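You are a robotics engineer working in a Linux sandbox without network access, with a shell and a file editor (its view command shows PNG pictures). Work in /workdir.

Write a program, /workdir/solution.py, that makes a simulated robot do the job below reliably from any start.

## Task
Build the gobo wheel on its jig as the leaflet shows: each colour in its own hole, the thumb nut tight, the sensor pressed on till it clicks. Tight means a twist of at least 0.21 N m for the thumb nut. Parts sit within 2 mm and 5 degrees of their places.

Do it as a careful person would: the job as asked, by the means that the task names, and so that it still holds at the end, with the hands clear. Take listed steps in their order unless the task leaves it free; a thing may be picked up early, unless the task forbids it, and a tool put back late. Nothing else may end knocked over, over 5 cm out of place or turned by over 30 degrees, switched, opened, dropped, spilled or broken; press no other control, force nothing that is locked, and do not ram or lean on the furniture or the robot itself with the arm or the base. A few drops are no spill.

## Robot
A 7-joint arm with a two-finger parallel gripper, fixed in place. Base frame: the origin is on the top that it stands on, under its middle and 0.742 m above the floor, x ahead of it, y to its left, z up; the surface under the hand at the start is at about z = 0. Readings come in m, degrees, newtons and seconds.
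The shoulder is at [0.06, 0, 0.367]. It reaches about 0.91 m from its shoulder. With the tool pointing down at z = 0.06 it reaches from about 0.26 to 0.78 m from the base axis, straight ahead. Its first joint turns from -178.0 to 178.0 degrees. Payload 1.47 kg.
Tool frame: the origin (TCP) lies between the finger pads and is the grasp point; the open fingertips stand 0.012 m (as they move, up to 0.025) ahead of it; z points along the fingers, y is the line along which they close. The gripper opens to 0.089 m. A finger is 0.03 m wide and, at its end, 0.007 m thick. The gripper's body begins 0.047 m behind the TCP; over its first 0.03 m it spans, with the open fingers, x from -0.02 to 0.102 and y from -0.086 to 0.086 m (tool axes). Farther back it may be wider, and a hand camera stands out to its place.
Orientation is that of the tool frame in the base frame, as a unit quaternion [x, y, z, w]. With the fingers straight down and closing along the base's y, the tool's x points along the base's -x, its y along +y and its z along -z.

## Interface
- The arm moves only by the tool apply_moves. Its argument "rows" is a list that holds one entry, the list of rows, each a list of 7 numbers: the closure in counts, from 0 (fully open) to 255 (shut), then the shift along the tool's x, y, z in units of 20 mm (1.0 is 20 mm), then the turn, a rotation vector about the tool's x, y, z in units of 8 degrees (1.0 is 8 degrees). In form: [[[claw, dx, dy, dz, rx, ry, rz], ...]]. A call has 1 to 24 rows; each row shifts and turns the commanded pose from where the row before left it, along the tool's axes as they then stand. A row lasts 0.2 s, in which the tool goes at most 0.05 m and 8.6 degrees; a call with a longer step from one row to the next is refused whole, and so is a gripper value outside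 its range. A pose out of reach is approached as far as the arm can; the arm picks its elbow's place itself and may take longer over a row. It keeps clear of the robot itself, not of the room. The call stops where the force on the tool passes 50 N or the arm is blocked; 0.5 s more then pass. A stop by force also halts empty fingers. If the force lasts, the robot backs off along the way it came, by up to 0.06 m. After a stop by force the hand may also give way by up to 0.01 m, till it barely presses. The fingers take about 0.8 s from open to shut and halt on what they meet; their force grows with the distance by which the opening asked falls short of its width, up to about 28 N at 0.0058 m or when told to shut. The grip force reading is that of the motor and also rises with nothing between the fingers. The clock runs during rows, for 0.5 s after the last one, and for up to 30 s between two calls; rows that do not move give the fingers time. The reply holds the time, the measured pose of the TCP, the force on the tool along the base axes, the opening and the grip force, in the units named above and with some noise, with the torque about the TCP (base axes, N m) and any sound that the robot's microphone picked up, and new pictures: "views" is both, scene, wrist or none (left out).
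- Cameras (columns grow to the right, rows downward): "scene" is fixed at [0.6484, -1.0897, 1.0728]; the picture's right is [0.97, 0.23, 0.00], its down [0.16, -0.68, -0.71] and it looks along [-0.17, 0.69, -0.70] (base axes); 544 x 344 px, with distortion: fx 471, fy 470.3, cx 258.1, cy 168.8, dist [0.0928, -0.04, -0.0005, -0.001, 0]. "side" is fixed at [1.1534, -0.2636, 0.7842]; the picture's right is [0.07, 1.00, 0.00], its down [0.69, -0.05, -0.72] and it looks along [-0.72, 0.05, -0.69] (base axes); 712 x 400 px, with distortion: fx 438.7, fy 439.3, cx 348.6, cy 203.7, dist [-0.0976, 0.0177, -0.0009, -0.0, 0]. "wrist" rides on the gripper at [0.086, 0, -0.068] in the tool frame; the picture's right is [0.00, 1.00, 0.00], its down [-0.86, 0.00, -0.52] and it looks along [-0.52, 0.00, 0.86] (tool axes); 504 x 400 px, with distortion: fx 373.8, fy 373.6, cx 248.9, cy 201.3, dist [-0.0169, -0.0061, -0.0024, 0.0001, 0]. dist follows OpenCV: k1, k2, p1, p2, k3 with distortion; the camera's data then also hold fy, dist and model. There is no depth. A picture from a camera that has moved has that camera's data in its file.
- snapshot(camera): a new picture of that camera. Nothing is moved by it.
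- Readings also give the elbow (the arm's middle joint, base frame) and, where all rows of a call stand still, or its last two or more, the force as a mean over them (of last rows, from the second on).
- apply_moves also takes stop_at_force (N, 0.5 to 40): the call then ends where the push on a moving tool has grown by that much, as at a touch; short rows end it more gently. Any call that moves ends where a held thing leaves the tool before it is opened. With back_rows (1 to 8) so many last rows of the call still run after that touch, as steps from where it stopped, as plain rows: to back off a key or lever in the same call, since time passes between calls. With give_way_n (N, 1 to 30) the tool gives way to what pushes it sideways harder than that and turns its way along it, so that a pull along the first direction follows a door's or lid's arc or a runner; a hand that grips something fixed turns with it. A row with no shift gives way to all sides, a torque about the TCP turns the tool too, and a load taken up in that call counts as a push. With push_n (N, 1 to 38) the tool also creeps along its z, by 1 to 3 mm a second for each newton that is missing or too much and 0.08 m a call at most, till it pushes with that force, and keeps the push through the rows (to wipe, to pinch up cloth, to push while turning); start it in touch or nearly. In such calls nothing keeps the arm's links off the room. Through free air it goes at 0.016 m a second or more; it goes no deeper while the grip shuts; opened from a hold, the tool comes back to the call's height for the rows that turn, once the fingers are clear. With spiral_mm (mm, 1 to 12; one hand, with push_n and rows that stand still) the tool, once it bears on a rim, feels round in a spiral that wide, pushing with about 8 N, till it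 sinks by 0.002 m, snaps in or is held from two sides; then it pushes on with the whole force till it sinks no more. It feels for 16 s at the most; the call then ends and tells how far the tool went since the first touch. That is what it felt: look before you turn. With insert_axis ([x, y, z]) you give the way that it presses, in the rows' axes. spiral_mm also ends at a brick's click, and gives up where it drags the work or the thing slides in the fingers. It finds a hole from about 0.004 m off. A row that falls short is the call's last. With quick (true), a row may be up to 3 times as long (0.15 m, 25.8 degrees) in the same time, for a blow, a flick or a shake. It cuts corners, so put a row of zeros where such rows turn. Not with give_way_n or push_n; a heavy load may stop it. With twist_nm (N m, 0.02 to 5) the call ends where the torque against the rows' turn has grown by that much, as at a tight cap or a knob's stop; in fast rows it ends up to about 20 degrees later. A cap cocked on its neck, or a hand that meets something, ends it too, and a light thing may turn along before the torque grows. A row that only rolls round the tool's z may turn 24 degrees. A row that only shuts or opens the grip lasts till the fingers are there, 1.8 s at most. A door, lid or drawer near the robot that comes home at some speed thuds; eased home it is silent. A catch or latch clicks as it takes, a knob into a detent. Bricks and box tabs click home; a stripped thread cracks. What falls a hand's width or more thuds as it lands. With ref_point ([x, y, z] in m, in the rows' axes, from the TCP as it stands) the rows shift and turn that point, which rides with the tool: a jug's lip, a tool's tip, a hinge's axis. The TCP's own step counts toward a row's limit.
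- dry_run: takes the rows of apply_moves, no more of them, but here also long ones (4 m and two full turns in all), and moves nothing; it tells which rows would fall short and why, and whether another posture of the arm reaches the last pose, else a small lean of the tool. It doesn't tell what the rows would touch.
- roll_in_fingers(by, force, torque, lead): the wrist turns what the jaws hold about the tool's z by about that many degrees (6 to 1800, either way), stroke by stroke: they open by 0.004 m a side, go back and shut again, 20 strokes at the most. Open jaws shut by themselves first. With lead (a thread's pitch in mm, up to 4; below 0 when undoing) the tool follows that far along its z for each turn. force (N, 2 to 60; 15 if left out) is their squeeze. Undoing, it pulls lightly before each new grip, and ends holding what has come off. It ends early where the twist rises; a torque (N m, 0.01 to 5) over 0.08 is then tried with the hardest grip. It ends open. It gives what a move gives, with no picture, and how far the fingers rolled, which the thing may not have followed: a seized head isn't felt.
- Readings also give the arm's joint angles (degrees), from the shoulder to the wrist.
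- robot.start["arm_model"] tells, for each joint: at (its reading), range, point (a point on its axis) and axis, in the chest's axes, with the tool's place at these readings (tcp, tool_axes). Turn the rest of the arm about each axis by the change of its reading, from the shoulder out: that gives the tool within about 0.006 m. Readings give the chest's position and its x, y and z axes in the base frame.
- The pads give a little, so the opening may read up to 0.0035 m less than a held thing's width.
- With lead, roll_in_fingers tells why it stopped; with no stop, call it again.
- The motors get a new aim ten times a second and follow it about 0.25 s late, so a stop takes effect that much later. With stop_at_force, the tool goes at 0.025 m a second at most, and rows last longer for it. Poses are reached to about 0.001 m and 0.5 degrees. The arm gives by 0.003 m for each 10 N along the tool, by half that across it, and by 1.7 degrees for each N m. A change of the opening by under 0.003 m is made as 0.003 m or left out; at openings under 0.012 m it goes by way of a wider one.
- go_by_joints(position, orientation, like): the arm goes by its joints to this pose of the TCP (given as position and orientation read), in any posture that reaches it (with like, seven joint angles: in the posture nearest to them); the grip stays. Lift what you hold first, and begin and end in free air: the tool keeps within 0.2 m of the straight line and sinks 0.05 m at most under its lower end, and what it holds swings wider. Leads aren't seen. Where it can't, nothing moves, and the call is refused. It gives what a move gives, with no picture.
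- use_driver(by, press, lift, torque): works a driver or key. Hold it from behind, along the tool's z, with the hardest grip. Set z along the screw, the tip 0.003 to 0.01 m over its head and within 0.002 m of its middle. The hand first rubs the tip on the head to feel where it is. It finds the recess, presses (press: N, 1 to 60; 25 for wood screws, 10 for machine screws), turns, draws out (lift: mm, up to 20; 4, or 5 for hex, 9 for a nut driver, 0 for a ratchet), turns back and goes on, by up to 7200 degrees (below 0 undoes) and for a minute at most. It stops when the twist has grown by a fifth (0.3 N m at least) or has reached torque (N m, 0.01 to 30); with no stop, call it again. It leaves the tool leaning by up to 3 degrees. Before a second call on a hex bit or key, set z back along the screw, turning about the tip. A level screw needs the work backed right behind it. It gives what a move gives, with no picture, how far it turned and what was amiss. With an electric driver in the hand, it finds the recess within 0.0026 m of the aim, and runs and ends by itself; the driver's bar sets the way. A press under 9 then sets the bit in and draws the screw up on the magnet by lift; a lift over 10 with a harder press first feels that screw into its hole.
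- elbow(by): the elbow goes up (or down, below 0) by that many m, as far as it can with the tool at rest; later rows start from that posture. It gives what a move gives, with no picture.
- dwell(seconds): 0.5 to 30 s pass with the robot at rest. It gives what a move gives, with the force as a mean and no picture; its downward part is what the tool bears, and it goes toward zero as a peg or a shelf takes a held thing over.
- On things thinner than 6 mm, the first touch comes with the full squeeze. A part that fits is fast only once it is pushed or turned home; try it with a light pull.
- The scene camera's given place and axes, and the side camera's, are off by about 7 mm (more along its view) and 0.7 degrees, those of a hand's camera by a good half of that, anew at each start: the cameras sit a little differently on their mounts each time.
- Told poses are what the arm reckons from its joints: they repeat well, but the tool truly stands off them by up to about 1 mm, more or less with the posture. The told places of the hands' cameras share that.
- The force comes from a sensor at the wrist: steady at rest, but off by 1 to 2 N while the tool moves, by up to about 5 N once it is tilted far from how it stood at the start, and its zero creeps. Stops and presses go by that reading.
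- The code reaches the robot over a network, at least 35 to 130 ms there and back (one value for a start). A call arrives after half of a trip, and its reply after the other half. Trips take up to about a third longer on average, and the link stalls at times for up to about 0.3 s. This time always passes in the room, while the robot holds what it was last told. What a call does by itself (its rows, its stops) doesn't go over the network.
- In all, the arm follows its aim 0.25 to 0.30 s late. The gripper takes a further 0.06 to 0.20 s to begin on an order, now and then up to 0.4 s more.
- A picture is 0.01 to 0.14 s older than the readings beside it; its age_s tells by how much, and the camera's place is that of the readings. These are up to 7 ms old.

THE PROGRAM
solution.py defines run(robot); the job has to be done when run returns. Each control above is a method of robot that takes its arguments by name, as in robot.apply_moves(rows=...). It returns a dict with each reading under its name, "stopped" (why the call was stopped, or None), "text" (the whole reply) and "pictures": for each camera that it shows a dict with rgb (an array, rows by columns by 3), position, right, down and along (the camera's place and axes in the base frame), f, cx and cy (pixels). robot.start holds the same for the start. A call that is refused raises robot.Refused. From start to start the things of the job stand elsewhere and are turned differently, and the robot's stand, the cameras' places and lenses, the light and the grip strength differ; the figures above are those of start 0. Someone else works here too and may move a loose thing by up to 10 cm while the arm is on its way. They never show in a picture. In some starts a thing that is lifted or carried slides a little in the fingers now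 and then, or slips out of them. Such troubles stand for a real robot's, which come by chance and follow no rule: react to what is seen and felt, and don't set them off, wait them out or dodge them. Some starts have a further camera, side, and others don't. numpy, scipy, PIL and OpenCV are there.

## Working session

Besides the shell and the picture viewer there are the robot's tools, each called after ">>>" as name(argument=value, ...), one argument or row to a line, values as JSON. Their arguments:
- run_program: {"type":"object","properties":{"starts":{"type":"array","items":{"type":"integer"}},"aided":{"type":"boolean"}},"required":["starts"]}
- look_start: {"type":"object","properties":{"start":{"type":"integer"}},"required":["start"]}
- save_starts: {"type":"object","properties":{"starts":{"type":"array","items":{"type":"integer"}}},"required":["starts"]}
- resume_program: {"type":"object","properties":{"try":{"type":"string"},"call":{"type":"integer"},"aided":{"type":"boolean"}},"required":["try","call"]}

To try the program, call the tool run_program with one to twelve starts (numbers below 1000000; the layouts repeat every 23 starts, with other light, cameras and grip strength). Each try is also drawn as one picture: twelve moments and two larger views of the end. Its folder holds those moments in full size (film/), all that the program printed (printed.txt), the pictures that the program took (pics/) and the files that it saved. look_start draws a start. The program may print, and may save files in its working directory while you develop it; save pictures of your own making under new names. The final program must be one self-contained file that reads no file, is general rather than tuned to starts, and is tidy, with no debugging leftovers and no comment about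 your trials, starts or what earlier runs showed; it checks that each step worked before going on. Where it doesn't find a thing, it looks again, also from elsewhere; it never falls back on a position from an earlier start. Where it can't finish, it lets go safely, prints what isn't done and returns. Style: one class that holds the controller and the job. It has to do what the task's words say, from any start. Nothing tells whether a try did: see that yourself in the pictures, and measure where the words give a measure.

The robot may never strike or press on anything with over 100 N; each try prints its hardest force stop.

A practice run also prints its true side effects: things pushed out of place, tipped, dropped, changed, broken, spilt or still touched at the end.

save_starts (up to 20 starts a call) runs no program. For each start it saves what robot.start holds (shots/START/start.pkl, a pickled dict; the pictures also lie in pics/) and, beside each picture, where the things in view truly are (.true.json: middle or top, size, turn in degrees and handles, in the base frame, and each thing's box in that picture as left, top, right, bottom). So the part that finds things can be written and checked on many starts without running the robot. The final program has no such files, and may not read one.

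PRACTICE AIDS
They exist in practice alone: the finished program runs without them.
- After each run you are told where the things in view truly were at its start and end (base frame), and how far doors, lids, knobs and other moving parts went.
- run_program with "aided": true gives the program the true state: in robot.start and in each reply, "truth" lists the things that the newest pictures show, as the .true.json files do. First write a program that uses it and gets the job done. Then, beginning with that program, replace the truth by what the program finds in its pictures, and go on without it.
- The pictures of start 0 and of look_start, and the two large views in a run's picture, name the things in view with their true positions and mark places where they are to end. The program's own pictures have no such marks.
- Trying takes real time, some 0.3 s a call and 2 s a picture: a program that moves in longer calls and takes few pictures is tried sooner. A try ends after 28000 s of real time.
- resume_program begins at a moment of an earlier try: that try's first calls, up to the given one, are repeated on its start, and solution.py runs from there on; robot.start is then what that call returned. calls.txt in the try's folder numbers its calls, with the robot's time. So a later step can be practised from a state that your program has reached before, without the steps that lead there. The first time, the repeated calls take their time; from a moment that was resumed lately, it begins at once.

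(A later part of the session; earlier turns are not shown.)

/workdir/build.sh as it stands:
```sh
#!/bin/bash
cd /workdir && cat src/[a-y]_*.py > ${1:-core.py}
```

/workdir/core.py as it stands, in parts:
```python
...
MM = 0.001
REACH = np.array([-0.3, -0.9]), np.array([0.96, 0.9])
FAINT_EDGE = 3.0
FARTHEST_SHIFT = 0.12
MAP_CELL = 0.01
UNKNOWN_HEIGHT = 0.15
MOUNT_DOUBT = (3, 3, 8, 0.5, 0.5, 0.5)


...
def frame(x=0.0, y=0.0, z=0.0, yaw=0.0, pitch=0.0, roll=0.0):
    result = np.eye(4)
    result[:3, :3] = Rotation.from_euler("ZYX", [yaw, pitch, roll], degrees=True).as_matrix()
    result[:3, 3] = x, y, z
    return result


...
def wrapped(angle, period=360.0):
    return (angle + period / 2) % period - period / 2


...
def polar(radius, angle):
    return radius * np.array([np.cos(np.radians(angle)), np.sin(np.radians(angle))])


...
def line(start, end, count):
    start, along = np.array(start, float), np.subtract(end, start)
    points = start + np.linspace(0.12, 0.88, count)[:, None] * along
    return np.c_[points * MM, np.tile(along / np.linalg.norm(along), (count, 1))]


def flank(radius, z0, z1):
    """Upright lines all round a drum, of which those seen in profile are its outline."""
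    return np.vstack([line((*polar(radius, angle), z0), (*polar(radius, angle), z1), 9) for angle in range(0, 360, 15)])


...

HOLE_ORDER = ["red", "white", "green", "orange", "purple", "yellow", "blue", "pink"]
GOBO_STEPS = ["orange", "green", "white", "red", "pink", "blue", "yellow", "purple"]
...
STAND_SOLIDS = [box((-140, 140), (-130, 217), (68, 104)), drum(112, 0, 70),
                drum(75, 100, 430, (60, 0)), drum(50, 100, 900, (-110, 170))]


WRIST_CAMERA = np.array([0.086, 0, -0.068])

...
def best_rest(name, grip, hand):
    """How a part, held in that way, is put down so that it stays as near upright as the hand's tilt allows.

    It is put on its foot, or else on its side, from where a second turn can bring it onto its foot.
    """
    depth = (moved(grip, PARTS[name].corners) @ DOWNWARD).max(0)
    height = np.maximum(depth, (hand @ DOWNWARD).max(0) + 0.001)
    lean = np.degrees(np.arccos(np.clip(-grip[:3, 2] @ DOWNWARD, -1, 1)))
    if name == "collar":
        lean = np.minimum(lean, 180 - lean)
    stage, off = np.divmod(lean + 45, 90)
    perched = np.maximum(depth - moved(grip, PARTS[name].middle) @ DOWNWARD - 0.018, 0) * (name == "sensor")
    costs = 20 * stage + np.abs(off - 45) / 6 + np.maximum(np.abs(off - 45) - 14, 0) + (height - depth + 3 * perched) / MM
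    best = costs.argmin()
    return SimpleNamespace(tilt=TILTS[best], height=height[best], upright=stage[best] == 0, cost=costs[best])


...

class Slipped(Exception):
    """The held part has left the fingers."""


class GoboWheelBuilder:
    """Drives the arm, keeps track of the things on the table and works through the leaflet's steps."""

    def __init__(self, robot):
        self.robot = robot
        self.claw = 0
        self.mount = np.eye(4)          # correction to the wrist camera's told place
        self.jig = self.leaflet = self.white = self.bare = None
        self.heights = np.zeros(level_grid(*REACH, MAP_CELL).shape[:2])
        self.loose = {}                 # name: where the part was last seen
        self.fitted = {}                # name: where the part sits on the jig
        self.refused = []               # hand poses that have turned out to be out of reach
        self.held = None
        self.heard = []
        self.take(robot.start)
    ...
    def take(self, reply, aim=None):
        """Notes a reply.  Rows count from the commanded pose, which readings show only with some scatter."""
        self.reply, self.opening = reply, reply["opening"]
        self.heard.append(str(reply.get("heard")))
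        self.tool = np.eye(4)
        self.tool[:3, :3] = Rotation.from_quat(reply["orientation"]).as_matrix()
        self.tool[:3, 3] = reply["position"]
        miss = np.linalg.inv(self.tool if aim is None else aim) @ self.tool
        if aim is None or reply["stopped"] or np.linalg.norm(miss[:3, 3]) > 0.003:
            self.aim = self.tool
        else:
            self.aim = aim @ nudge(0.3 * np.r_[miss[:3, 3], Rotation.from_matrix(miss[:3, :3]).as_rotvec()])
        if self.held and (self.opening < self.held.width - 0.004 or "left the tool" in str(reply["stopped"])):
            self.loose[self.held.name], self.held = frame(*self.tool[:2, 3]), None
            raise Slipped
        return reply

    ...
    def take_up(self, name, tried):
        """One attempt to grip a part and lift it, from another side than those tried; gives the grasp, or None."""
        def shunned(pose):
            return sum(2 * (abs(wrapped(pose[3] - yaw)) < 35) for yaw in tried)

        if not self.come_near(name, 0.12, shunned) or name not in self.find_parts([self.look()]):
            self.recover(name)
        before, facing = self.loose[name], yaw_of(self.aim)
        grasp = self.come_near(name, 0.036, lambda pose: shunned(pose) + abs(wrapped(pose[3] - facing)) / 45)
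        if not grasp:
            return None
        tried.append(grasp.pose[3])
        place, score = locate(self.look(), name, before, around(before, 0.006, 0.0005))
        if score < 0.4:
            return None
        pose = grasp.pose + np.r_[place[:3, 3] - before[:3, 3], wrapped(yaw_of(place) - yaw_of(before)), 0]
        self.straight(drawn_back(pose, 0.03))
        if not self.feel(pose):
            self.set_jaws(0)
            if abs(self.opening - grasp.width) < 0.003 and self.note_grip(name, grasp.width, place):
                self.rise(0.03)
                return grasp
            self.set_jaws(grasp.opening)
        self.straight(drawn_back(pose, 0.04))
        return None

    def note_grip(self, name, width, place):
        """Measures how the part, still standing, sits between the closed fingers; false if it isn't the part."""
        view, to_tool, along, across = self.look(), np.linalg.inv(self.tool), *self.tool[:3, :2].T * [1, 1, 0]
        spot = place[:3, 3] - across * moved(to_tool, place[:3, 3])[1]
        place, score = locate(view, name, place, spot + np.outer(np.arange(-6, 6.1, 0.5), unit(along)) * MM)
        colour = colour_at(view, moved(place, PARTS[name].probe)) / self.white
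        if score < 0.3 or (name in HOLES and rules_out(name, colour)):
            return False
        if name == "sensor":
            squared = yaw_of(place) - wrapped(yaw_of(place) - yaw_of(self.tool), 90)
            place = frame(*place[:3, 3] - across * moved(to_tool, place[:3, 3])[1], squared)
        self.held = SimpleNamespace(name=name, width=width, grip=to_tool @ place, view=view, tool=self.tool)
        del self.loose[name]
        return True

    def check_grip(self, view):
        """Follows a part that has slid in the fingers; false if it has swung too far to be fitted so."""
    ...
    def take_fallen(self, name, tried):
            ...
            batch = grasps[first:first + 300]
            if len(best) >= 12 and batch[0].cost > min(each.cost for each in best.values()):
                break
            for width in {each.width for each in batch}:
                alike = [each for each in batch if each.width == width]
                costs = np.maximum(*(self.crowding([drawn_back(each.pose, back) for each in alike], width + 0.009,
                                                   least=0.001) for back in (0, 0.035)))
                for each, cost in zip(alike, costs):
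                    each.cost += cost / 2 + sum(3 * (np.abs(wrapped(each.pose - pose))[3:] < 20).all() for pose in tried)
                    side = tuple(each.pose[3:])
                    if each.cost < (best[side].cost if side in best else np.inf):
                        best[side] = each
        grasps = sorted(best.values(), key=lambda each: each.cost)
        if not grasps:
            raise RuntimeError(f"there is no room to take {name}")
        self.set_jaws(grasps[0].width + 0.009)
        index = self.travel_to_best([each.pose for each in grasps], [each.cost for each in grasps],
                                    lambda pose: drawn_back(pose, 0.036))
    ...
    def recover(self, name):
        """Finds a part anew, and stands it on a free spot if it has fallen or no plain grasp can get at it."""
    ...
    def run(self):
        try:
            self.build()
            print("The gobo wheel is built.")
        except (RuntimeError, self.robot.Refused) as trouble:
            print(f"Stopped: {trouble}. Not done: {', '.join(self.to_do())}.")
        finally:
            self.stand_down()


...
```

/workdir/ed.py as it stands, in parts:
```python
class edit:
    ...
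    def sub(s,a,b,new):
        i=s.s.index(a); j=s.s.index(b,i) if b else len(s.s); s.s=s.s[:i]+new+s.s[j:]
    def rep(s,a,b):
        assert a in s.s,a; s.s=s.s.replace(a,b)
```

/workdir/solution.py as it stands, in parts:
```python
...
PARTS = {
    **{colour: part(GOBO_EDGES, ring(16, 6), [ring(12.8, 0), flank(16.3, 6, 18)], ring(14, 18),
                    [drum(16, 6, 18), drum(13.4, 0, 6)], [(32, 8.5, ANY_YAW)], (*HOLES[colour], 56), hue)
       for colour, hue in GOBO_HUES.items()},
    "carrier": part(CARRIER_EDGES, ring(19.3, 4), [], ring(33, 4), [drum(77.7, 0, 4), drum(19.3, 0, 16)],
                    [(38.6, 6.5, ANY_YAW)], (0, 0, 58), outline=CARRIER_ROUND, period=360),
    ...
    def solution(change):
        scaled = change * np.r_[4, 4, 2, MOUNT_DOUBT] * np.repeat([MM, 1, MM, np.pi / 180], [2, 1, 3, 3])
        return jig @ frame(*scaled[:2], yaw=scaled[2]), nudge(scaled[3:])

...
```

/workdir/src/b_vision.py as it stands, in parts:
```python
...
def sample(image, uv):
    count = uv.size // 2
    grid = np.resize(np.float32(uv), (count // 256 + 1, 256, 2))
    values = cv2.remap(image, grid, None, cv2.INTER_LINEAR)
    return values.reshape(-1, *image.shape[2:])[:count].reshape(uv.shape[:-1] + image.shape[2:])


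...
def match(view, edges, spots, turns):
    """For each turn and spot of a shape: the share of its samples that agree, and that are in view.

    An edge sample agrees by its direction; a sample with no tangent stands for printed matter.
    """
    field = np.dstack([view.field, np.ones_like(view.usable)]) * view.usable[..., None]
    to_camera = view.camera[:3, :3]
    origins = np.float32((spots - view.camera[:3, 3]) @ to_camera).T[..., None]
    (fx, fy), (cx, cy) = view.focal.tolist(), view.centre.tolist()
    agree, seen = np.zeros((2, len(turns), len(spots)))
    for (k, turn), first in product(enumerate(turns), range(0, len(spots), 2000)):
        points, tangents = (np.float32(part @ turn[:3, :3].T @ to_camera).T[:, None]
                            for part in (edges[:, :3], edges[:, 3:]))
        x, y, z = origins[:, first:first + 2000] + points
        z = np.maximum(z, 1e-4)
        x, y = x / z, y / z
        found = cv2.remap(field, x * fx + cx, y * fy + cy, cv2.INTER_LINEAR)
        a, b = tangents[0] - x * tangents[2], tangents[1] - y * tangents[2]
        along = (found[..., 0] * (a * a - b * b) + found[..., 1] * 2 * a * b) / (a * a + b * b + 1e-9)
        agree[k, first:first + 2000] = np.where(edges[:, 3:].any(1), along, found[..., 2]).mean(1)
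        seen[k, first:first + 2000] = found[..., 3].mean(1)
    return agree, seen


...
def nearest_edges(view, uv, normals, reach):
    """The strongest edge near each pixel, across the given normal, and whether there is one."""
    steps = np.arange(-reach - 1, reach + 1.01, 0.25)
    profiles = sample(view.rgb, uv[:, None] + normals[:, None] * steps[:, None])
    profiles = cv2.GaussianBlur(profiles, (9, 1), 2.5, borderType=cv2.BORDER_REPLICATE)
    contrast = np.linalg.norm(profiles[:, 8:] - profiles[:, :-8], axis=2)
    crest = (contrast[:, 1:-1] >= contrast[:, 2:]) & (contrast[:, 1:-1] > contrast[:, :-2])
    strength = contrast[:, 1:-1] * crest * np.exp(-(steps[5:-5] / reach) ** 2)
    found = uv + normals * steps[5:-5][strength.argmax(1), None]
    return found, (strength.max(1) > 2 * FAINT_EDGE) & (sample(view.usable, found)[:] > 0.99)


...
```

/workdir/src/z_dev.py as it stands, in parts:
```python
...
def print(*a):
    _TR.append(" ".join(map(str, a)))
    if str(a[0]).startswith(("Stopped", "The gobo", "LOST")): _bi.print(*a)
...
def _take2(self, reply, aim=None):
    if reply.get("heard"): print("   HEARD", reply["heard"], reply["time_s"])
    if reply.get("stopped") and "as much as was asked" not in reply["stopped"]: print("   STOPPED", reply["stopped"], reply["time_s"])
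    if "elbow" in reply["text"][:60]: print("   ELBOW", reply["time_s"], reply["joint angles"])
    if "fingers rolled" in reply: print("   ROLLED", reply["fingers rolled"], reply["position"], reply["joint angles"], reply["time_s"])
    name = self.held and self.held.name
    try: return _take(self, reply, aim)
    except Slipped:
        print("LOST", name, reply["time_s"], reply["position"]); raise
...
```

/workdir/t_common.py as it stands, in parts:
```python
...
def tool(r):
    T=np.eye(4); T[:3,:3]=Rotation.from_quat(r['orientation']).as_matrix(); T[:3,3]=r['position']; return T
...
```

```bash
cd /workdir; python3 - <<'E'
from ed import *
with edit('c_plan.py') as e:
    e.rep('''    stage, off = np.divmod(lean + 45, 90)
''','''    stage, askew = (lean + 45) // 90, np.abs(wrapped(lean, 90))
''')
    e.rep("costs = 20 * stage + np.abs(off - 45) / 6 + np.maximum(np.abs(off - 45) - 14, 0) + (height - depth + 3 * perched) / MM","costs = 20 * stage + askew / 6 + np.maximum(askew - 14, 0) + (height - depth + 3 * perched) / MM")
with edit('a_head.py') as e:
    e.rep('''(-110, 170))]


WRIST_CAMERA''','''(-110, 170))]
WRIST_CAMERA''')
    e.rep('''REACH = np.array([-0.3, -0.9]), np.array([0.96, 0.9])
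FAINT_EDGE = 3.0
FARTHEST_SHIFT = 0.12
MAP_CELL = 0.01
UNKNOWN_HEIGHT = 0.15
MOUNT_DOUBT = (3, 3, 8, 0.5, 0.5, 0.5)
''','''REACH = np.array([-0.3, -0.9]), np.array([0.96, 0.9])   # corners of the area that is searched
FAINT_EDGE = 3.0                                        # grey levels per pixel
FARTHEST_SHIFT = 0.12                                   # by which someone may have moved a part
MAP_CELL = 0.01
UNKNOWN_HEIGHT = 0.15                                   # assumed of whatever has not been seen
MOUNT_DOUBT = (3, 3, 8, 0.5, 0.5, 0.5)                  # of the wrist camera's place, mm and degrees
''')
    e.rep('''    return np.vstack([line((*polar(radius, angle), z0), (*polar(radius, angle), z1), 9) for angle in range(0, 360, 15)])''','''    return np.vstack([line((x, y, z0), (x, y, z1), 9) for x, y in polar(radius, np.arange(0, 360, 15)).T])''')
    e.rep('''HOLE_ORDER = [''','''# Seen from above, the colours run anticlockwise from the index hole, which faces the sensor.
HOLE_ORDER = [''')
with edit('b_vision.py') as e:
    e.rep("(sample(view.usable, found)[:] > 0.99)","(sample(view.usable, found) > 0.99)")
    e.rep('''np.float32(part @ turn[:3, :3].T @ to_camera).T[:, None]
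                            for part in''','''np.float32(half @ turn[:3, :3].T @ to_camera).T[:, None]
                            for half in''')
with edit('d_job.py') as e:
    e.rep('''                    each.cost += cost / 2 + sum(3 * (np.abs(wrapped(each.pose - pose))[3:] < 20).all() for pose in tried)
''','''                    repeats = sum((np.abs(wrapped(each.pose - pose))[3:] < 20).all() for pose in tried)
                    each.cost += cost / 2 + 3 * repeats
''')
    e.rep('''class Slipped(Exception):
    """The held part has left the fingers."""


''','')
    e.rep('''works through the leaflet's steps."""

''','''works through the leaflet's steps."""

    class Slipped(Exception):
        """The held part has left the fingers."""

''')
    e.rep('''            self.loose[self.held.name], self.held = frame(*self.tool[:2, 3]), None
            raise Slipped''','''            print(f"Slipped out of the fingers: {self.held.name}.")
            self.loose[self.held.name], self.held = frame(*self.tool[:2, 3]), None
            raise self.Slipped''')
    e.rep('''            return True
        before, now =''','''            return True
        print(f"Slid in the fingers: {held.name}.")
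        before, now =''')
    e.rep('''                return
        self.recover(name)

    def to_do''','''                return
        print(f"Not seated, to be taken up again: {name}.")
        self.recover(name)

    def to_do''')
    e.rep("except (RuntimeError, self.robot.Refused) as trouble","except (RuntimeError, ValueError, self.robot.Refused) as trouble")
import re
s=open('src/d_job.py').read()
s=re.sub(r'(suppress\((?:RuntimeError, )?|except )Slipped',r'\1self.Slipped',s); open('src/d_job.py','w').write(s)
E
./build.sh; grep -n "Slipped" core.py; awk 'length>120{print FNR": "length}' core.py
python3 - <<'E'
import ast,re,collections
s=open('/workdir/core.py').read(); t=ast.parse(s)
used=collections.Counter([n.id for n in ast.walk(t) if isinstance(n,ast.Name) and isinstance(n.ctx,ast.Load)]+[n.attr for n in ast.walk(t) if isinstance(n,ast.Attribute) and isinstance(n.ctx,ast.Load)])
for n in ast.walk(t):
    if isinstance(n,ast.FunctionDef):
        if not used[n.name]: print('unused def',n.name)
        loads={m.id for m in ast.walk(n) if isinstance(m,ast.Name) and isinstance(m.ctx,ast.Load)}
        for m in ast.walk(n):
            if isinstance(m,ast.Name) and isinstance(m.ctx,ast.Store) and m.id not in loads and m.id!='_': print('unused var',n.name,m.id)
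            if isinstance(m,ast.arg) and m.arg not in loads: print('unused arg',n.name,m.arg)
    if isinstance(n,ast.alias) and not used[n.asname or n.name]: print('unused import',n.name)
for n in t.body:
    if isinstance(n,ast.Assign):
        for m in ast.walk(n.targets[0]):
            if isinstance(m,ast.Name) and not used[m.id]: print('unused const',m.id)
E
```

```text
948:    class Slipped(Exception):
979:            print(f"Slipped out of the fingers: {self.held.name}.")
981:            raise self.Slipped
1425:            with suppress(self.Slipped):
1460:                except self.Slipped:
1638:        except self.Slipped:
1683:        with suppress(RuntimeError, self.Slipped, self.robot.Refused):
1686:        with suppress(self.Slipped, self.robot.Refused):
unused var locate_held row
unused var locate_held row
unused def __init__
```

```bash
cd /workdir && grep -n "Slipped" src/z_dev.py; sed -i 's/except Slipped/except GoboWheelBuilder.Slipped/' src/z_dev.py; cp -r src src_bak6; ./build.sh solution.py && python3 -c "
import solution, core_old, numpy as np
for n in solution.PARTS: assert np.allclose(solution.PARTS[n].rims, core_old.PARTS[n].rims)
print('ok')" && grep -c "" solution.py && grep -n "truth\|open(\|pickle" solution.py
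```

```text
73:    except Slipped:
ok
1704
```

>>> run_program(
  starts=[172,173,174,175,176,177,178,179,180,181,182,183],
)

```text
start 172: the program ran to its end; ended at 697 s after 413 calls; force stops 0; side effects: none; picture: runs/033_start172/film.png
truly, at the start (base frame, m): gobo carrier middle [0.784, -0.019, 0.008], turned -146.0 degrees; red gobo middle [0.319, -0.19, 0.009], turned 55.0 degrees; white gobo middle [0.464, -0.256, 0.009], turned 106.0 degrees; green gobo middle [0.3, 0.098, 0.009], turned -149.0 degrees; orange gobo middle [0.65, -0.365, 0.009], turned 168.0 degrees; purple gobo middle [0.25, -0.29, 0.009], turned 62.0 degrees; yellow gobo middle [0.143, -0.262, 0.009], turned -70.0 degrees; blue gobo middle [0.321, -0.111, 0.009], turned -26.0 degrees; pink gobo middle [0.591, 0.044, 0.009], turned -144.0 degrees; retaining disc middle [0.746, -0.332, 0.007], turned -67.0 degrees; nylon collar middle [0.562, -0.271, 0.005], turned -140.0 degrees; thumb nut middle [0.402, -0.205, 0.007], turned 141.0 degrees; index sensor middle [0.628, -0.256, 0.011], turned -165.0 degrees; lamp box middle [0.016, -0.56, 0.065], turned 172.0 degrees; leaflet middle [0.638, -0.518, 0.133], turned -177.0 degrees
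truly, at the end (base frame, m): gobo carrier middle [0.563, -0.129, 0.066], turned -178.0 degrees; red gobo middle [0.522, -0.166, 0.065], turned 55.0 degrees; white gobo middle [0.555, -0.184, 0.065], turned 137.0 degrees; green gobo middle [0.593, -0.176, 0.065], turned -127.0 degrees; orange gobo middle [0.616, -0.146, 0.065], turned -161.0 degrees; purple gobo middle [0.615, -0.108, 0.065], turned 54.0 degrees; yellow gobo middle [0.589, -0.08, 0.065], turned -18.0 degrees; blue gobo middle [0.552, -0.074, 0.065], turned 15.0 degrees; pink gobo middle [0.519, -0.094, 0.065], turned 177.0 degrees; retaining disc middle [0.563, -0.129, 0.081], turned -58.0 degrees; nylon collar middle [0.563, -0.129, 0.092], turned -108.0 degrees; thumb nut middle [0.563, -0.129, 0.104], turned 139.0 degrees; index sensor middle [0.475, -0.131, 0.073], turned -178.0 degrees
The gobo wheel is built.

start 173: the program ran to its end; ended at 701 s after 443 calls; force stops 0; side effects: none; picture: runs/033_start173/film.png
truly, at the start (base frame, m): gobo carrier middle [0.337, 0.056, 0.008], turned -39.0 degrees; red gobo middle [0.517, -0.276, 0.009], turned -25.0 degrees; white gobo middle [0.757, -0.215, 0.009], turned -142.0 degrees; green gobo middle [0.66, -0.209, 0.009], turned -85.0 degrees; orange gobo middle [0.528, 0.108, 0.009], turned -133.0 degrees; purple gobo middle [0.759, -0.307, 0.009], turned 165.0 degrees; yellow gobo middle [0.591, -0.331, 0.009], turned 169.0 degrees; blue gobo middle [0.722, -0.37, 0.009], turned -148.0 degrees; pink gobo middle [0.66, -0.438, 0.009], turned 26.0 degrees; retaining disc middle [0.432, 0.244, 0.007], turned -64.0 degrees; nylon collar middle [0.683, 0.063, 0.005], turned -121.0 degrees; thumb nut middle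 [0.642, -0.05, 0.007], turned 104.0 degrees; index sensor middle [0.664, -0.346, 0.011], turned -28.0 degrees; leaflet middle [0.796, 0.155, 0.133], turned -38.0 degrees
truly, at the end (base frame, m): gobo carrier middle [0.471, -0.086, 0.066], turned -41.0 degrees; red gobo middle [0.527, -0.088, 0.065], turned -52.0 degrees; white gobo middle [0.514, -0.051, 0.065], turned -160.0 degrees; green gobo middle [0.481, -0.032, 0.065], turned -62.0 degrees; orange gobo middle [0.443, -0.038, 0.065], turned 177.0 degrees; purple gobo middle [0.419, -0.066, 0.065], turned -106.0 degrees; yellow gobo middle [0.418, -0.104, 0.065], turned 141.0 degrees; blue gobo middle [0.442, -0.135, 0.065], turned -138.0 degrees; pink gobo middle [0.479, -0.142, 0.065], turned -13.0 degrees; retaining disc middle [0.47, -0.086, 0.081], turned -101.0 degrees; nylon collar middle [0.47, -0.087, 0.092], turned -92.0 degrees; thumb nut middle [0.47, -0.086, 0.104], turned 83.0 degrees; index sensor middle [0.536, -0.144, 0.073], turned -41.0 degrees
The gobo wheel is built.

start 174: the program ran to its end; ended at 665 s after 410 calls; force stops 0; side effects: none; picture: runs/033_start174/film.png
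truly, at the start (base frame, m): gobo carrier middle [0.593, -0.384, 0.008], turned 164.0 degrees; red gobo middle [0.457, 0.114, 0.009], turned -2.0 degrees; white gobo middle [0.216, -0.162, 0.009], turned 175.0 degrees; green gobo middle [0.323, 0.163, 0.009], turned 129.0 degrees; orange gobo middle [0.312, -0.268, 0.009], turned 117.0 degrees; purple gobo middle [0.151, -0.135, 0.009], turned -145.0 degrees; yellow gobo middle [0.342, 0.057, 0.009], turned 0.0 degrees; blue gobo middle [0.373, -0.293, 0.009], turned 157.0 degrees; pink gobo middle [0.28, -0.209, 0.009], turned 169.0 degrees; retaining disc middle [0.41, -0.462, 0.007], turned -57.0 degrees; nylon collar middle [0.536, -0.168, 0.005], turned -80.0 degrees; thumb nut middle [0.43, -0.034, 0.007], turned 89.0 degrees; index sensor middle [0.285, -0.388, 0.011], turned 8.0 degrees
truly, at the end (base frame, m): gobo carrier middle [0.457, -0.25, 0.066], turned 130.0 degrees; red gobo middle [0.402, -0.241, 0.065], turned -114.0 degrees; white gobo middle [0.409, -0.278, 0.065], turned 174.0 degrees; green gobo middle [0.438, -0.302, 0.065], turned 88.0 degrees; orange gobo middle [0.476, -0.303, 0.065], turned 117.0 degrees; purple gobo middle [0.506, -0.278, 0.065], turned 167.0 degrees; yellow gobo middle [0.512, -0.24, 0.065], turned -78.0 degrees; blue gobo middle [0.493, -0.207, 0.065], turned -81.0 degrees; pink gobo middle [0.457, -0.194, 0.065], turned 128.0 degrees; retaining disc middle [0.457, -0.25, 0.081], turned 10.0 degrees; nylon collar middle [0.457, -0.25, 0.092], turned -150.0 degrees; thumb nut middle [0.457, -0.249, 0.104], turned 53.0 degrees; index sensor middle [0.401, -0.182, 0.073], turned 130.0 degrees; leaflet middle [0.164, -0.508, 0.133], turned 129.0 degrees
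The gobo wheel is built.

start 175: the program ran to its end; ended at 726 s after 433 calls; force stops 0; side effects: none; picture: runs/033_start175/film.png
truly, at the start (base frame, m): gobo carrier middle [0.251, 0.082, 0.008], turned -28.0 degrees; red gobo middle [0.177, -0.593, 0.009], turned 121.0 degrees; white gobo middle [0.067, -0.304, 0.009], turned -60.0 degrees; green gobo middle [0.303, -0.366, 0.009], turned -128.0 degrees; orange gobo middle [0.173, -0.137, 0.01], turned -76.0 degrees; purple gobo middle [0.418, -0.377, 0.009], turned 16.0 degrees; yellow gobo middle [0.323, -0.547, 0.009], turned -71.0 degrees; blue gobo middle [0.1, -0.189, 0.009], turned 159.0 degrees; pink gobo middle [0.197, -0.297, 0.009], turned 137.0 degrees; retaining disc middle [0.437, 0.079, 0.007], turned -159.0 degrees; nylon collar middle [0.438, -0.259, 0.005], turned 38.0 degrees; thumb nut middle [0.408, -0.134, 0.007], turned -164.0 degrees; index sensor middle [0.424, -0.473, 0.011], turned -148.0 degrees; leaflet middle [0.624, -0.039, 0.133], turned -83.0 degrees
truly, at the end (base frame, m): gobo carrier middle [0.265, -0.147, 0.066], turned -87.0 degrees; red gobo middle [0.302, -0.188, 0.065], turned 97.0 degrees; white gobo middle [0.32, -0.154, 0.065], turned -54.0 degrees; green gobo middle [0.312, -0.116, 0.065], turned -112.0 degrees; orange gobo middle [0.281, -0.093, 0.065], turned 19.0 degrees; purple gobo middle [0.243, -0.096, 0.065], turned 90.0 degrees; yellow gobo middle [0.215, -0.122, 0.065], turned -81.0 degrees; blue gobo middle [0.21, -0.16, 0.065], turned 176.0 degrees; pink gobo middle [0.231, -0.192, 0.065], turned 103.0 degrees; retaining disc middle [0.265, -0.147, 0.081], turned 153.0 degrees; nylon collar middle [0.265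, -0.146, 0.092], turned 40.0 degrees; thumb nut middle [0.265, -0.147, 0.104], turned 154.0 degrees; index sensor middle [0.27, -0.234, 0.073], turned -87.0 degrees; leaflet middle [0.624, -0.039, 0.133], turned -83.0 degrees
The gobo wheel is built.

start 176: the program ran to its end; ended at 741 s after 445 calls; force stops 0; side effects: none; picture: runs/033_start176/film.png
truly, at the start (base frame, m): gobo carrier middle [0.672, 0.356, 0.008], turned -134.0 degrees; red gobo middle [0.341, 0.34, 0.009], turned -113.0 degrees; white gobo middle [0.12, 0.265, 0.009], turned 92.0 degrees; green gobo middle [0.371, 0.197, 0.009], turned -154.0 degrees; orange gobo middle [0.285, 0.07, 0.009], turned 130.0 degrees; purple gobo middle [0.233, 0.297, 0.009], turned 21.0 degrees; yellow gobo middle [0.051, 0.294, 0.009], turned 80.0 degrees; blue gobo middle [0.447, 0.145, 0.009], turned -151.0 degrees; pink gobo middle [0.406, 0.392, 0.009], turned -67.0 degrees; retaining disc middle [0.655, 0.134, 0.007], turned 99.0 degrees; nylon collar middle [0.42, 0.004, 0.005], turned -37.0 degrees; thumb nut middle [0.569, 0.117, 0.007], turned -166.0 degrees; index sensor middle [0.315, 0.252, 0.011], turned 15.0 degrees
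truly, at the end (base frame, m): gobo carrier middle [0.504, 0.242, 0.066], turned -176.0 degrees; red gobo middle [0.464, 0.203, 0.065], turned 159.0 degrees; white gobo middle [0.498, 0.186, 0.065], turned 15.0 degrees; green gobo middle [0.535, 0.195, 0.065], turned -120.0 degrees; orange gobo middle [0.558, 0.226, 0.065], turned 116.0 degrees; purple gobo middle [0.555, 0.265, 0.065], turned 76.0 degrees; yellow gobo middle [0.529, 0.292, 0.065], turned -26.0 degrees; blue gobo middle [0.49, 0.296, 0.065], turned -18.0 degrees; pink gobo middle [0.458, 0.275, 0.065], turned -144.0 degrees; retaining disc middle [0.504, 0.242, 0.081], turned 124.0 degrees; nylon collar middle [0.504, 0.242, 0.092], turned -86.0 degrees; thumb nut middle [0.504, 0.242, 0.104], turned -141.0 degrees; index sensor middle [0.416, 0.237, 0.073], turned -177.0 degrees; leaflet middle [0.491, -0.126, 0.133], turned -177.0 degrees
Slid in the fingers: collar.
Slid in the fingers: sensor.
The gobo wheel is built.

start 177: the program ran to its end; ended at 727 s after 434 calls; force stops 0; side effects: none; picture: runs/033_start177/film.png
truly, at the start (base frame, m): gobo carrier middle [0.02, 0.295, 0.008], turned 7.0 degrees; red gobo middle [0.363, 0.103, 0.009], turned -115.0 degrees; white gobo middle [0.181, 0.09, 0.009], turned -174.0 degrees; green gobo middle [0.574, 0.48, 0.009], turned -40.0 degrees; orange gobo middle [0.531, 0.351, 0.009], turned -41.0 degrees; purple gobo middle [0.703, 0.265, 0.009], turned -65.0 degrees; yellow gobo middle [0.475, 0.08, 0.009], turned -100.0 degrees; blue gobo middle [0.424, 0.19, 0.009], turned 59.0 degrees; pink gobo middle [0.38, 0.382, 0.009], turned -126.0 degrees; retaining disc middle [0.207, 0.392, 0.007], turned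 -80.0 degrees; nylon collar middle [0.029, 0.457, 0.005], turned 71.0 degrees; thumb nut middle [0.487, 0.437, 0.007], turned -52.0 degrees; index sensor middle [0.298, 0.356, 0.011], turned -38.0 degrees; leaflet middle [0.126, 0.614, 0.133], turned 3.0 degrees
truly, at the end (base frame, m): gobo carrier middle [0.237, 0.234, 0.066], turned 5.0 degrees; red gobo middle [0.277, 0.273, 0.065], turned -169.0 degrees; white gobo middle [0.242, 0.29, 0.065], turned -176.0 degrees; green gobo middle [0.205, 0.28, 0.065], turned -41.0 degrees; orange gobo middle [0.183, 0.249, 0.065], turned -75.0 degrees; purple gobo middle [0.186, 0.21, 0.065], turned 27.0 degrees; yellow gobo middle [0.213, 0.184, 0.065], turned -129.0 degrees; blue gobo middle [0.251, 0.18, 0.065], turned 52.0 degrees; pink gobo middle [0.283, 0.202, 0.065], turned 158.0 degrees; retaining disc middle [0.237, 0.234, 0.081], turned -116.0 degrees; thumb nut middle [0.237, 0.234, 0.104], turned -101.0 degrees; index sensor middle [0.324, 0.241, 0.073], turned 5.0 degrees; leaflet middle [0.126, 0.614, 0.133], turned 3.0 degrees
Slipped out of the fingers: white.
The gobo wheel is built.

start 178: the program ran to its end; ended at 825 s after 462 calls; force stops 0; side effects: none; picture: runs/033_start178/film.png
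truly, at the start (base frame, m): gobo carrier middle [0.712, -0.364, 0.008], turned -174.0 degrees; red gobo middle [0.314, -0.23, 0.009], turned 165.0 degrees; white gobo middle [0.113, -0.169, 0.009], turned 112.0 degrees; green gobo middle [0.277, -0.143, 0.009], turned 19.0 degrees; orange gobo middle [0.365, -0.088, 0.009], turned -169.0 degrees; purple gobo middle [0.236, -0.226, 0.009], turned 110.0 degrees; yellow gobo middle [0.458, 0.112, 0.009], turned 11.0 degrees; blue gobo middle [0.302, 0.147, 0.009], turned -143.0 degrees; pink gobo middle [0.346, -0.301, 0.009], turned 11.0 degrees; retaining disc middle [0.522, -0.5, 0.007], turned -129.0 degrees; nylon collar middle [0.466, -0.384, 0.005], turned -53.0 degrees; thumb nut middle [0.421, -0.033, 0.007], turned 156.0 degrees; index sensor middle [0.614, -0.078, 0.011], turned -69.0 degrees; leaflet middle [0.25, -0.502, 0.133], turned 136.0 degrees
truly, at the end (base frame, m): gobo carrier middle [0.54, -0.256, 0.066], turned 140.0 degrees; red gobo middle [0.484, -0.256, 0.065], turned 125.0 degrees; white gobo middle [0.497, -0.292, 0.065], turned 166.0 degrees; green gobo middle [0.53, -0.311, 0.065], turned 49.0 degrees; orange gobo middle [0.567, -0.304, 0.065], turned 168.0 degrees; purple gobo middle [0.593, -0.275, 0.065], turned 52.0 degrees; yellow gobo middle [0.592, -0.237, 0.065], turned -67.0 degrees; blue gobo middle [0.567, -0.208, 0.065], turned 168.0 degrees; pink gobo middle [0.53, -0.201, 0.065], turned -19.0 degrees; retaining disc middle [0.54, -0.256, 0.081], turned -101.0 degrees; nylon collar middle [0.54, -0.256, 0.092], turned -43.0 degrees; thumb nut middle [0.54, -0.256, 0.104], turned 123.0 degrees; index sensor middle [0.473, -0.199, 0.073], turned 140.0 degrees; leaflet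 middle [0.25, -0.502, 0.133], turned 136.0 degrees
The gobo wheel is built.

start 179: the program ran to its end; ended at 631 s after 368 calls; force stops 0; side effects: none; picture: runs/033_start179/film.png
truly, at the start (base frame, m): gobo carrier middle [0.199, 0.267, 0.008], turned 118.0 degrees; red gobo middle [0.528, -0.12, 0.009], turned 133.0 degrees; white gobo middle [0.284, -0.121, 0.009], turned 27.0 degrees; green gobo middle [0.605, -0.346, 0.009], turned 165.0 degrees; orange gobo middle [0.617, -0.201, 0.009], turned 89.0 degrees; purple gobo middle [0.683, -0.055, 0.009], turned 75.0 degrees; yellow gobo middle [0.49, -0.269, 0.009], turned -160.0 degrees; blue gobo middle [0.596, 0.054, 0.009], turned 69.0 degrees; pink gobo middle [0.505, -0.183, 0.009], turned 168.0 degrees; retaining disc middle [0.485, 0.106, 0.007], turned 96.0 degrees; nylon collar middle [0.288, 0.172, 0.005], turned -120.0 degrees; thumb nut middle [0.44, -0.08, 0.007], turned 43.0 degrees; index sensor middle [0.355, -0.267, 0.011], turned -112.0 degrees
truly, at the end (base frame, m): gobo carrier middle [0.343, 0.03, 0.066], turned -44.0 degrees; red gobo middle [0.399, 0.026, 0.065], turned 83.0 degrees; white gobo middle [0.388, 0.063, 0.065], turned 16.0 degrees; green gobo middle [0.356, 0.085, 0.065], turned -166.0 degrees; orange gobo middle [0.317, 0.08, 0.065], turned 67.0 degrees; purple gobo middle [0.291, 0.053, 0.065], turned 154.0 degrees; yellow gobo middle [0.289, 0.014, 0.065], turned 168.0 degrees; blue gobo middle [0.311, -0.017, 0.065], turned 36.0 degrees; pink gobo middle [0.349, -0.026, 0.065], turned 106.0 degrees; retaining disc middle [0.342, 0.031, 0.081], turned 76.0 degrees; nylon collar middle [0.342, 0.031, 0.092], turned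 -154.0 degrees; thumb nut middle [0.342, 0.03, 0.104], turned 85.0 degrees; index sensor middle [0.405, -0.031, 0.073], turned -44.0 degrees; leaflet middle [0.615, 0.318, 0.133], turned -45.0 degrees
The gobo wheel is built.

start 180: the program ran to its end; ended at 789 s after 468 calls; force stops 0; side effects: none; picture: runs/033_start180/film.png
truly, at the start (base frame, m): gobo carrier middle [0.843, -0.059, 0.008], turned -165.0 degrees; red gobo middle [0.362, -0.143, 0.009], turned 115.0 degrees; white gobo middle [0.271, -0.166, 0.009], turned -55.0 degrees; green gobo middle [0.253, -0.04, 0.009], turned -27.0 degrees; orange gobo middle [0.629, -0.327, 0.009], turned -43.0 degrees; purple gobo middle [0.173, 0.004, 0.009], turned -69.0 degrees; yellow gobo middle [0.157, -0.232, 0.009], turned -128.0 degrees; blue gobo middle [0.383, -0.398, 0.009], turned -29.0 degrees; pink gobo middle [0.623, -0.058, 0.009], turned -147.0 degrees; retaining disc middle [0.821, -0.268, 0.007], turned 14.0 degrees; nylon collar middle [0.531, -0.339, 0.005], turned 129.0 degrees; thumb nut middle [0.584, -0.262, 0.007], turned -136.0 degrees; index sensor middle [0.255, -0.259, 0.011], turned 66.0 degrees
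truly, at the end (base frame, m): gobo carrier middle [0.582, -0.156, 0.066], turned -174.0 degrees; red gobo middle [0.544, -0.196, 0.065], turned 108.0 degrees; white gobo middle [0.578, -0.212, 0.065], turned -11.0 degrees; green gobo middle [0.616, -0.201, 0.065], turned 31.0 degrees; orange gobo middle [0.637, -0.169, 0.065], turned -8.0 degrees; purple gobo middle [0.633, -0.132, 0.065], turned -133.0 degrees; yellow gobo middle [0.605, -0.105, 0.065], turned -73.0 degrees; blue gobo middle [0.567, -0.102, 0.065], turned 45.0 degrees; pink gobo middle [0.537, -0.125, 0.065], turned 126.0 degrees; retaining disc middle [0.582, -0.155, 0.081], turned 6.0 degrees; nylon collar middle [0.583, -0.156, 0.092], turned 145.0 degrees; thumb nut middle [0.582, -0.156, 0.104], turned -83.0 degrees; index sensor middle [0.495, -0.165, 0.073], turned -174.0 degrees
The gobo wheel is built.

start 181: the program ran to its end; ended at 670 s after 411 calls; force stops 0; side effects: none; picture: runs/033_start181/film.png
truly, at the start (base frame, m): gobo carrier middle [0.723, 0.21, 0.008], turned -104.0 degrees; red gobo middle [0.509, -0.088, 0.009], turned 62.0 degrees; white gobo middle [0.525, -0.152, 0.009], turned 84.0 degrees; green gobo middle [0.428, 0.161, 0.009], turned -143.0 degrees; orange gobo middle [0.496, 0.238, 0.009], turned 98.0 degrees; purple gobo middle [0.255, -0.154, 0.009], turned -79.0 degrees; yellow gobo middle [0.324, -0.19, 0.009], turned 82.0 degrees; blue gobo middle [0.343, 0.062, 0.009], turned 82.0 degrees; pink gobo middle [0.411, -0.095, 0.009], turned -144.0 degrees; retaining disc middle [0.805, -0.079, 0.007], turned 46.0 degrees; nylon collar middle [0.714, -0.108, 0.005], turned -94.0 degrees; thumb nut middle [0.199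, 0.051, 0.007], turned 22.0 degrees; index sensor middle [0.289, 0.144, 0.011], turned -86.0 degrees; leaflet middle [0.588, -0.327, 0.133], turned -175.0 degrees
truly, at the end (base frame, m): gobo carrier middle [0.558, 0.052, 0.066], turned -174.0 degrees; red gobo middle [0.52, 0.011, 0.065], turned 13.0 degrees; white gobo middle [0.554, -0.004, 0.065], turned 106.0 degrees; green gobo middle [0.592, 0.006, 0.065], turned -111.0 degrees; orange gobo middle [0.613, 0.038, 0.065], turned 70.0 degrees; purple gobo middle [0.608, 0.076, 0.065], turned -106.0 degrees; yellow gobo middle [0.581, 0.103, 0.065], turned 134.0 degrees; blue gobo middle [0.542, 0.105, 0.065], turned 93.0 degrees; pink gobo middle [0.512, 0.082, 0.065], turned -159.0 degrees; retaining disc middle [0.558, 0.051, 0.081], turned 68.0 degrees; nylon collar middle [0.558, 0.051, 0.092], turned -89.0 degrees; thumb nut middle [0.558, 0.051, 0.104], turned -6.0 degrees; index sensor middle [0.471, 0.041, 0.073], turned -173.0 degrees; leaflet middle [0.588, -0.327, 0.133], turned -175.0 degrees
The gobo wheel is built.

start 182: the program ran to its end; ended at 684 s after 408 calls; force stops 0; side effects: none; picture: runs/033_start182/film.png
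truly, at the start (base frame, m): gobo carrier middle [0.037, 0.326, 0.008], turned 153.0 degrees; red gobo middle [0.612, 0.242, 0.009], turned -90.0 degrees; white gobo middle [0.563, 0.043, 0.009], turned -72.0 degrees; green gobo middle [0.631, 0.496, 0.009], turned -33.0 degrees; orange gobo middle [0.517, 0.262, 0.009], turned 27.0 degrees; purple gobo middle [0.743, 0.265, 0.009], turned 26.0 degrees; yellow gobo middle [0.68, 0.336, 0.009], turned -175.0 degrees; blue gobo middle [0.428, 0.417, 0.009], turned -141.0 degrees; pink gobo middle [0.346, 0.377, 0.009], turned 123.0 degrees; retaining disc middle [0.223, 0.473, 0.007], turned 95.0 degrees; nylon collar middle [0.332, 0.468, 0.005], turned -162.0 degrees; thumb nut middle [0.551, 0.198, 0.007], turned -94.0 degrees; index sensor middle [0.595, 0.293, 0.011], turned 96.0 degrees
truly, at the end (base frame, m): gobo carrier middle [0.369, 0.274, 0.066], turned 1.0 degrees; red gobo middle [0.411, 0.311, 0.065], turned 173.0 degrees; white gobo middle [0.378, 0.329, 0.065], turned -59.0 degrees; green gobo middle [0.34, 0.322, 0.065], turned -28.0 degrees; orange gobo middle [0.316, 0.292, 0.065], turned 19.0 degrees; purple gobo middle [0.317, 0.254, 0.065], turned 120.0 degrees; yellow gobo middle [0.342, 0.225, 0.065], turned 136.0 degrees; blue gobo middle [0.379, 0.219, 0.065], turned -169.0 degrees; pink gobo middle [0.412, 0.239, 0.065], turned -6.0 degrees; retaining disc middle [0.369, 0.275, 0.081], turned 121.0 degrees; nylon collar middle [0.369, 0.275, 0.092], turned 168.0 degrees; thumb nut middle [0.369, 0.274, 0.104], turned -99.0 degrees; index sensor middle [0.457, 0.276, 0.073], turned 1.0 degrees
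The gobo wheel is built.

start 183: the program ran to its end; ended at 747 s after 465 calls; force stops 0; side effects: none; picture: runs/033_start183/film.png
truly, at the start (base frame, m): gobo carrier middle [0.777, -0.254, 0.008], turned -170.0 degrees; red gobo middle [0.551, -0.049, 0.009], turned -164.0 degrees; white gobo middle [0.356, 0.177, 0.009], turned 92.0 degrees; green gobo middle [0.216, -0.196, 0.009], turned -79.0 degrees; orange gobo middle [0.157, 0.087, 0.009], turned 123.0 degrees; purple gobo middle [0.181, -0.107, 0.009], turned -40.0 degrees; yellow gobo middle [0.462, -0.319, 0.009], turned -120.0 degrees; blue gobo middle [0.303, -0.166, 0.009], turned 174.0 degrees; pink gobo middle [0.263, 0.011, 0.009], turned -1.0 degrees; retaining disc middle [0.679, -0.452, 0.007], turned -61.0 degrees; nylon collar middle [0.498, -0.37, 0.005], turned 138.0 degrees; thumb nut middle [0.642, -0.068, 0.007], turned 111.0 degrees; index sensor middle [0.44, 0.061, 0.011], turned 0.0 degrees; leaflet middle [0.292, -0.49, 0.133], turned 145.0 degrees
truly, at the end (base frame, m): gobo carrier middle [0.552, -0.224, 0.066], turned 141.0 degrees; red gobo middle [0.497, -0.225, 0.065], turned 125.0 degrees; white gobo middle [0.511, -0.261, 0.065], turned 21.0 degrees; green gobo middle [0.544, -0.279, 0.065], turned -29.0 degrees; orange gobo middle [0.581, -0.273, 0.065], turned 84.0 degrees; purple gobo middle [0.605, -0.243, 0.065], turned -144.0 degrees; yellow gobo middle [0.605, -0.205, 0.065], turned 171.0 degrees; blue gobo middle [0.579, -0.176, 0.065], turned -175.0 degrees; pink gobo middle [0.542, -0.17, 0.065], turned -69.0 degrees; retaining disc middle [0.553, -0.224, 0.081], turned -39.0 degrees; nylon collar middle [0.553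, -0.225, 0.092], turned 149.0 degrees; thumb nut middle [0.552, -0.224, 0.104], turned 78.0 degrees; index sensor middle [0.484, -0.169, 0.073], turned 141.0 degrees; leaflet middle [0.292, -0.49, 0.133], turned 145.0 degrees
The gobo wheel is built.
```

```bash
cd /workdir && ls runs/033_start172 runs/033_start172/film; grep -h -i "roll_in" runs/033_start172/calls.txt | cut -c1-250 | tail -3; tail -8 runs/033_start172/calls.txt | cut -c1-200; python3 - <<'E'
import glob,cv2,numpy as np
ims=[]
for r in sorted(glob.glob('runs/033_start*')):
    f=sorted(glob.glob(r+'/pics/*_wrist.png'))[-1]; im=cv2.resize(cv2.imread(f),None,fx=.8,fy=.8,interpolation=cv2.INTER_AREA)
    cv2.putText(im,r[-3:],(4,20),0,.7,(0,0,255),2); ims.append(im)
cv2.imwrite('v/a.png',np.vstack([np.hstack(ims[i:i+4]) for i in (0,4,8)]))
E
```

```text
runs/033_start172:
calls.txt
film
film.png
pics
printed.txt
solution.py

runs/033_start172/film:
00_0s.png
01_23s.png
02_53s.png
03_106s.png
04_134s.png
05_167s.png
06_208s.png
07_258s.png
08_323s.png
09_445s.png
10_571s.png
11_697s.png
367 571.4 s roll_in_fingers
370 610.1 s roll_in_fingers
373 645.2 s roll_in_fingers
406 686.2 s apply_moves
407 688.1 s apply_moves
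408 689.3 s apply_moves
409 689.5 s dry_run
410 692.5 s apply_moves
411 694.1 s apply_moves
412 695.0 s apply_moves
413 696.8 s apply_moves
```

View /workdir/v/a.png

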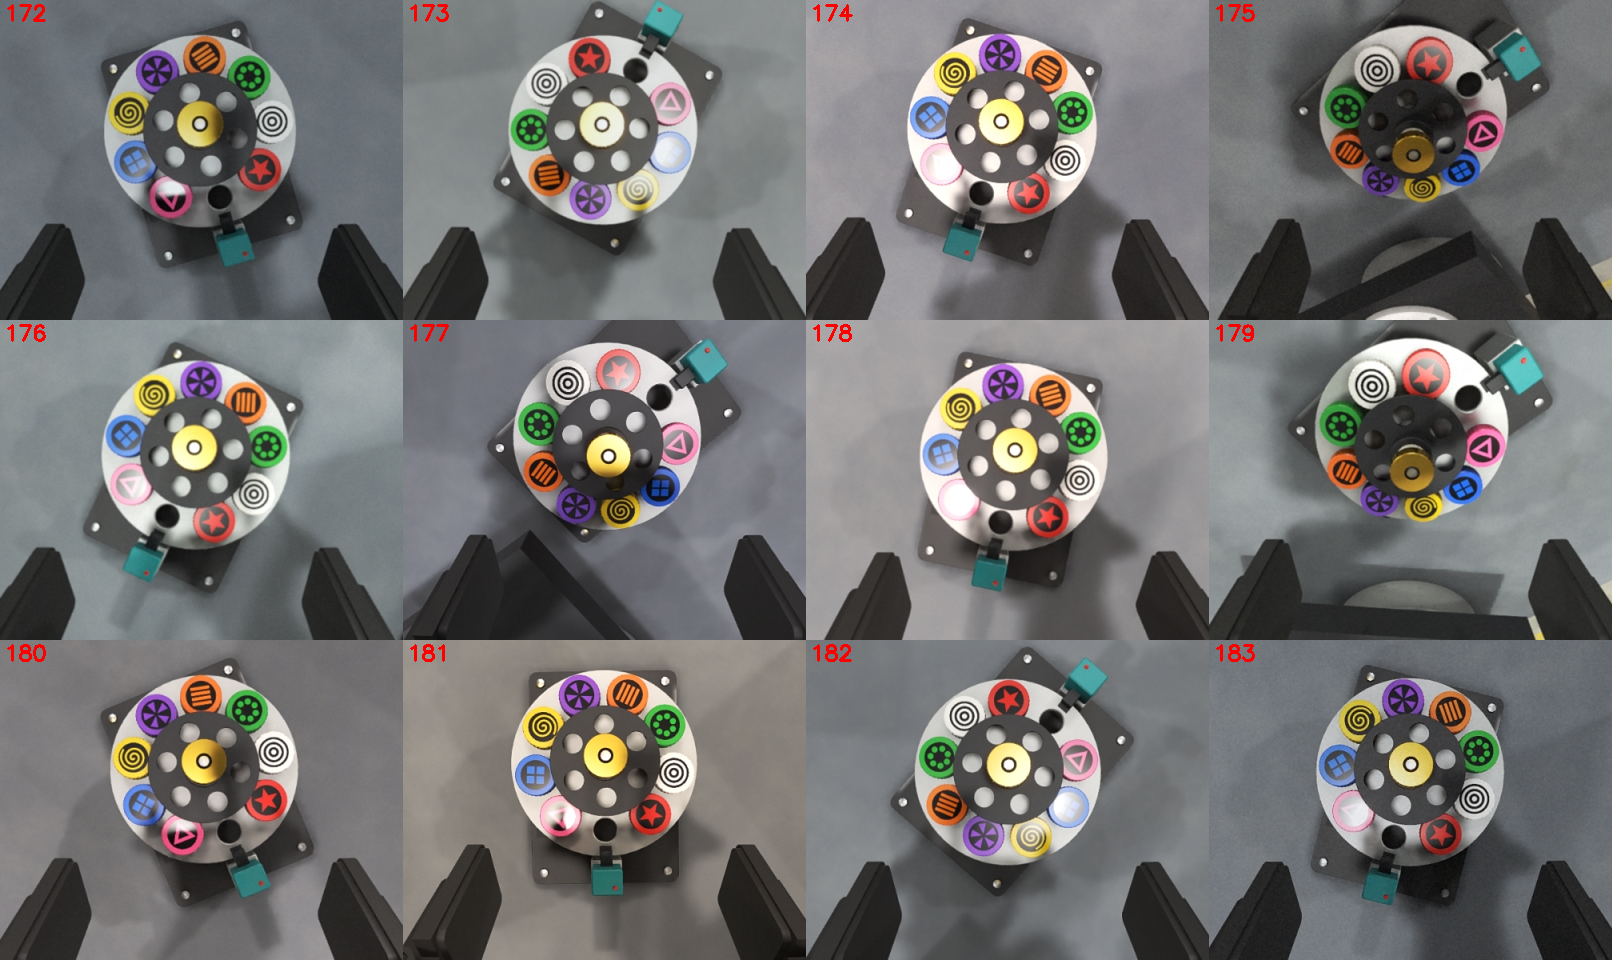

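```bash
cd /workdir; ls v | head -30
```

```text
a.png
b.png
c.png
c0.png
c1.png
c2.png
c3.png
scenes.png
wrists.png
```

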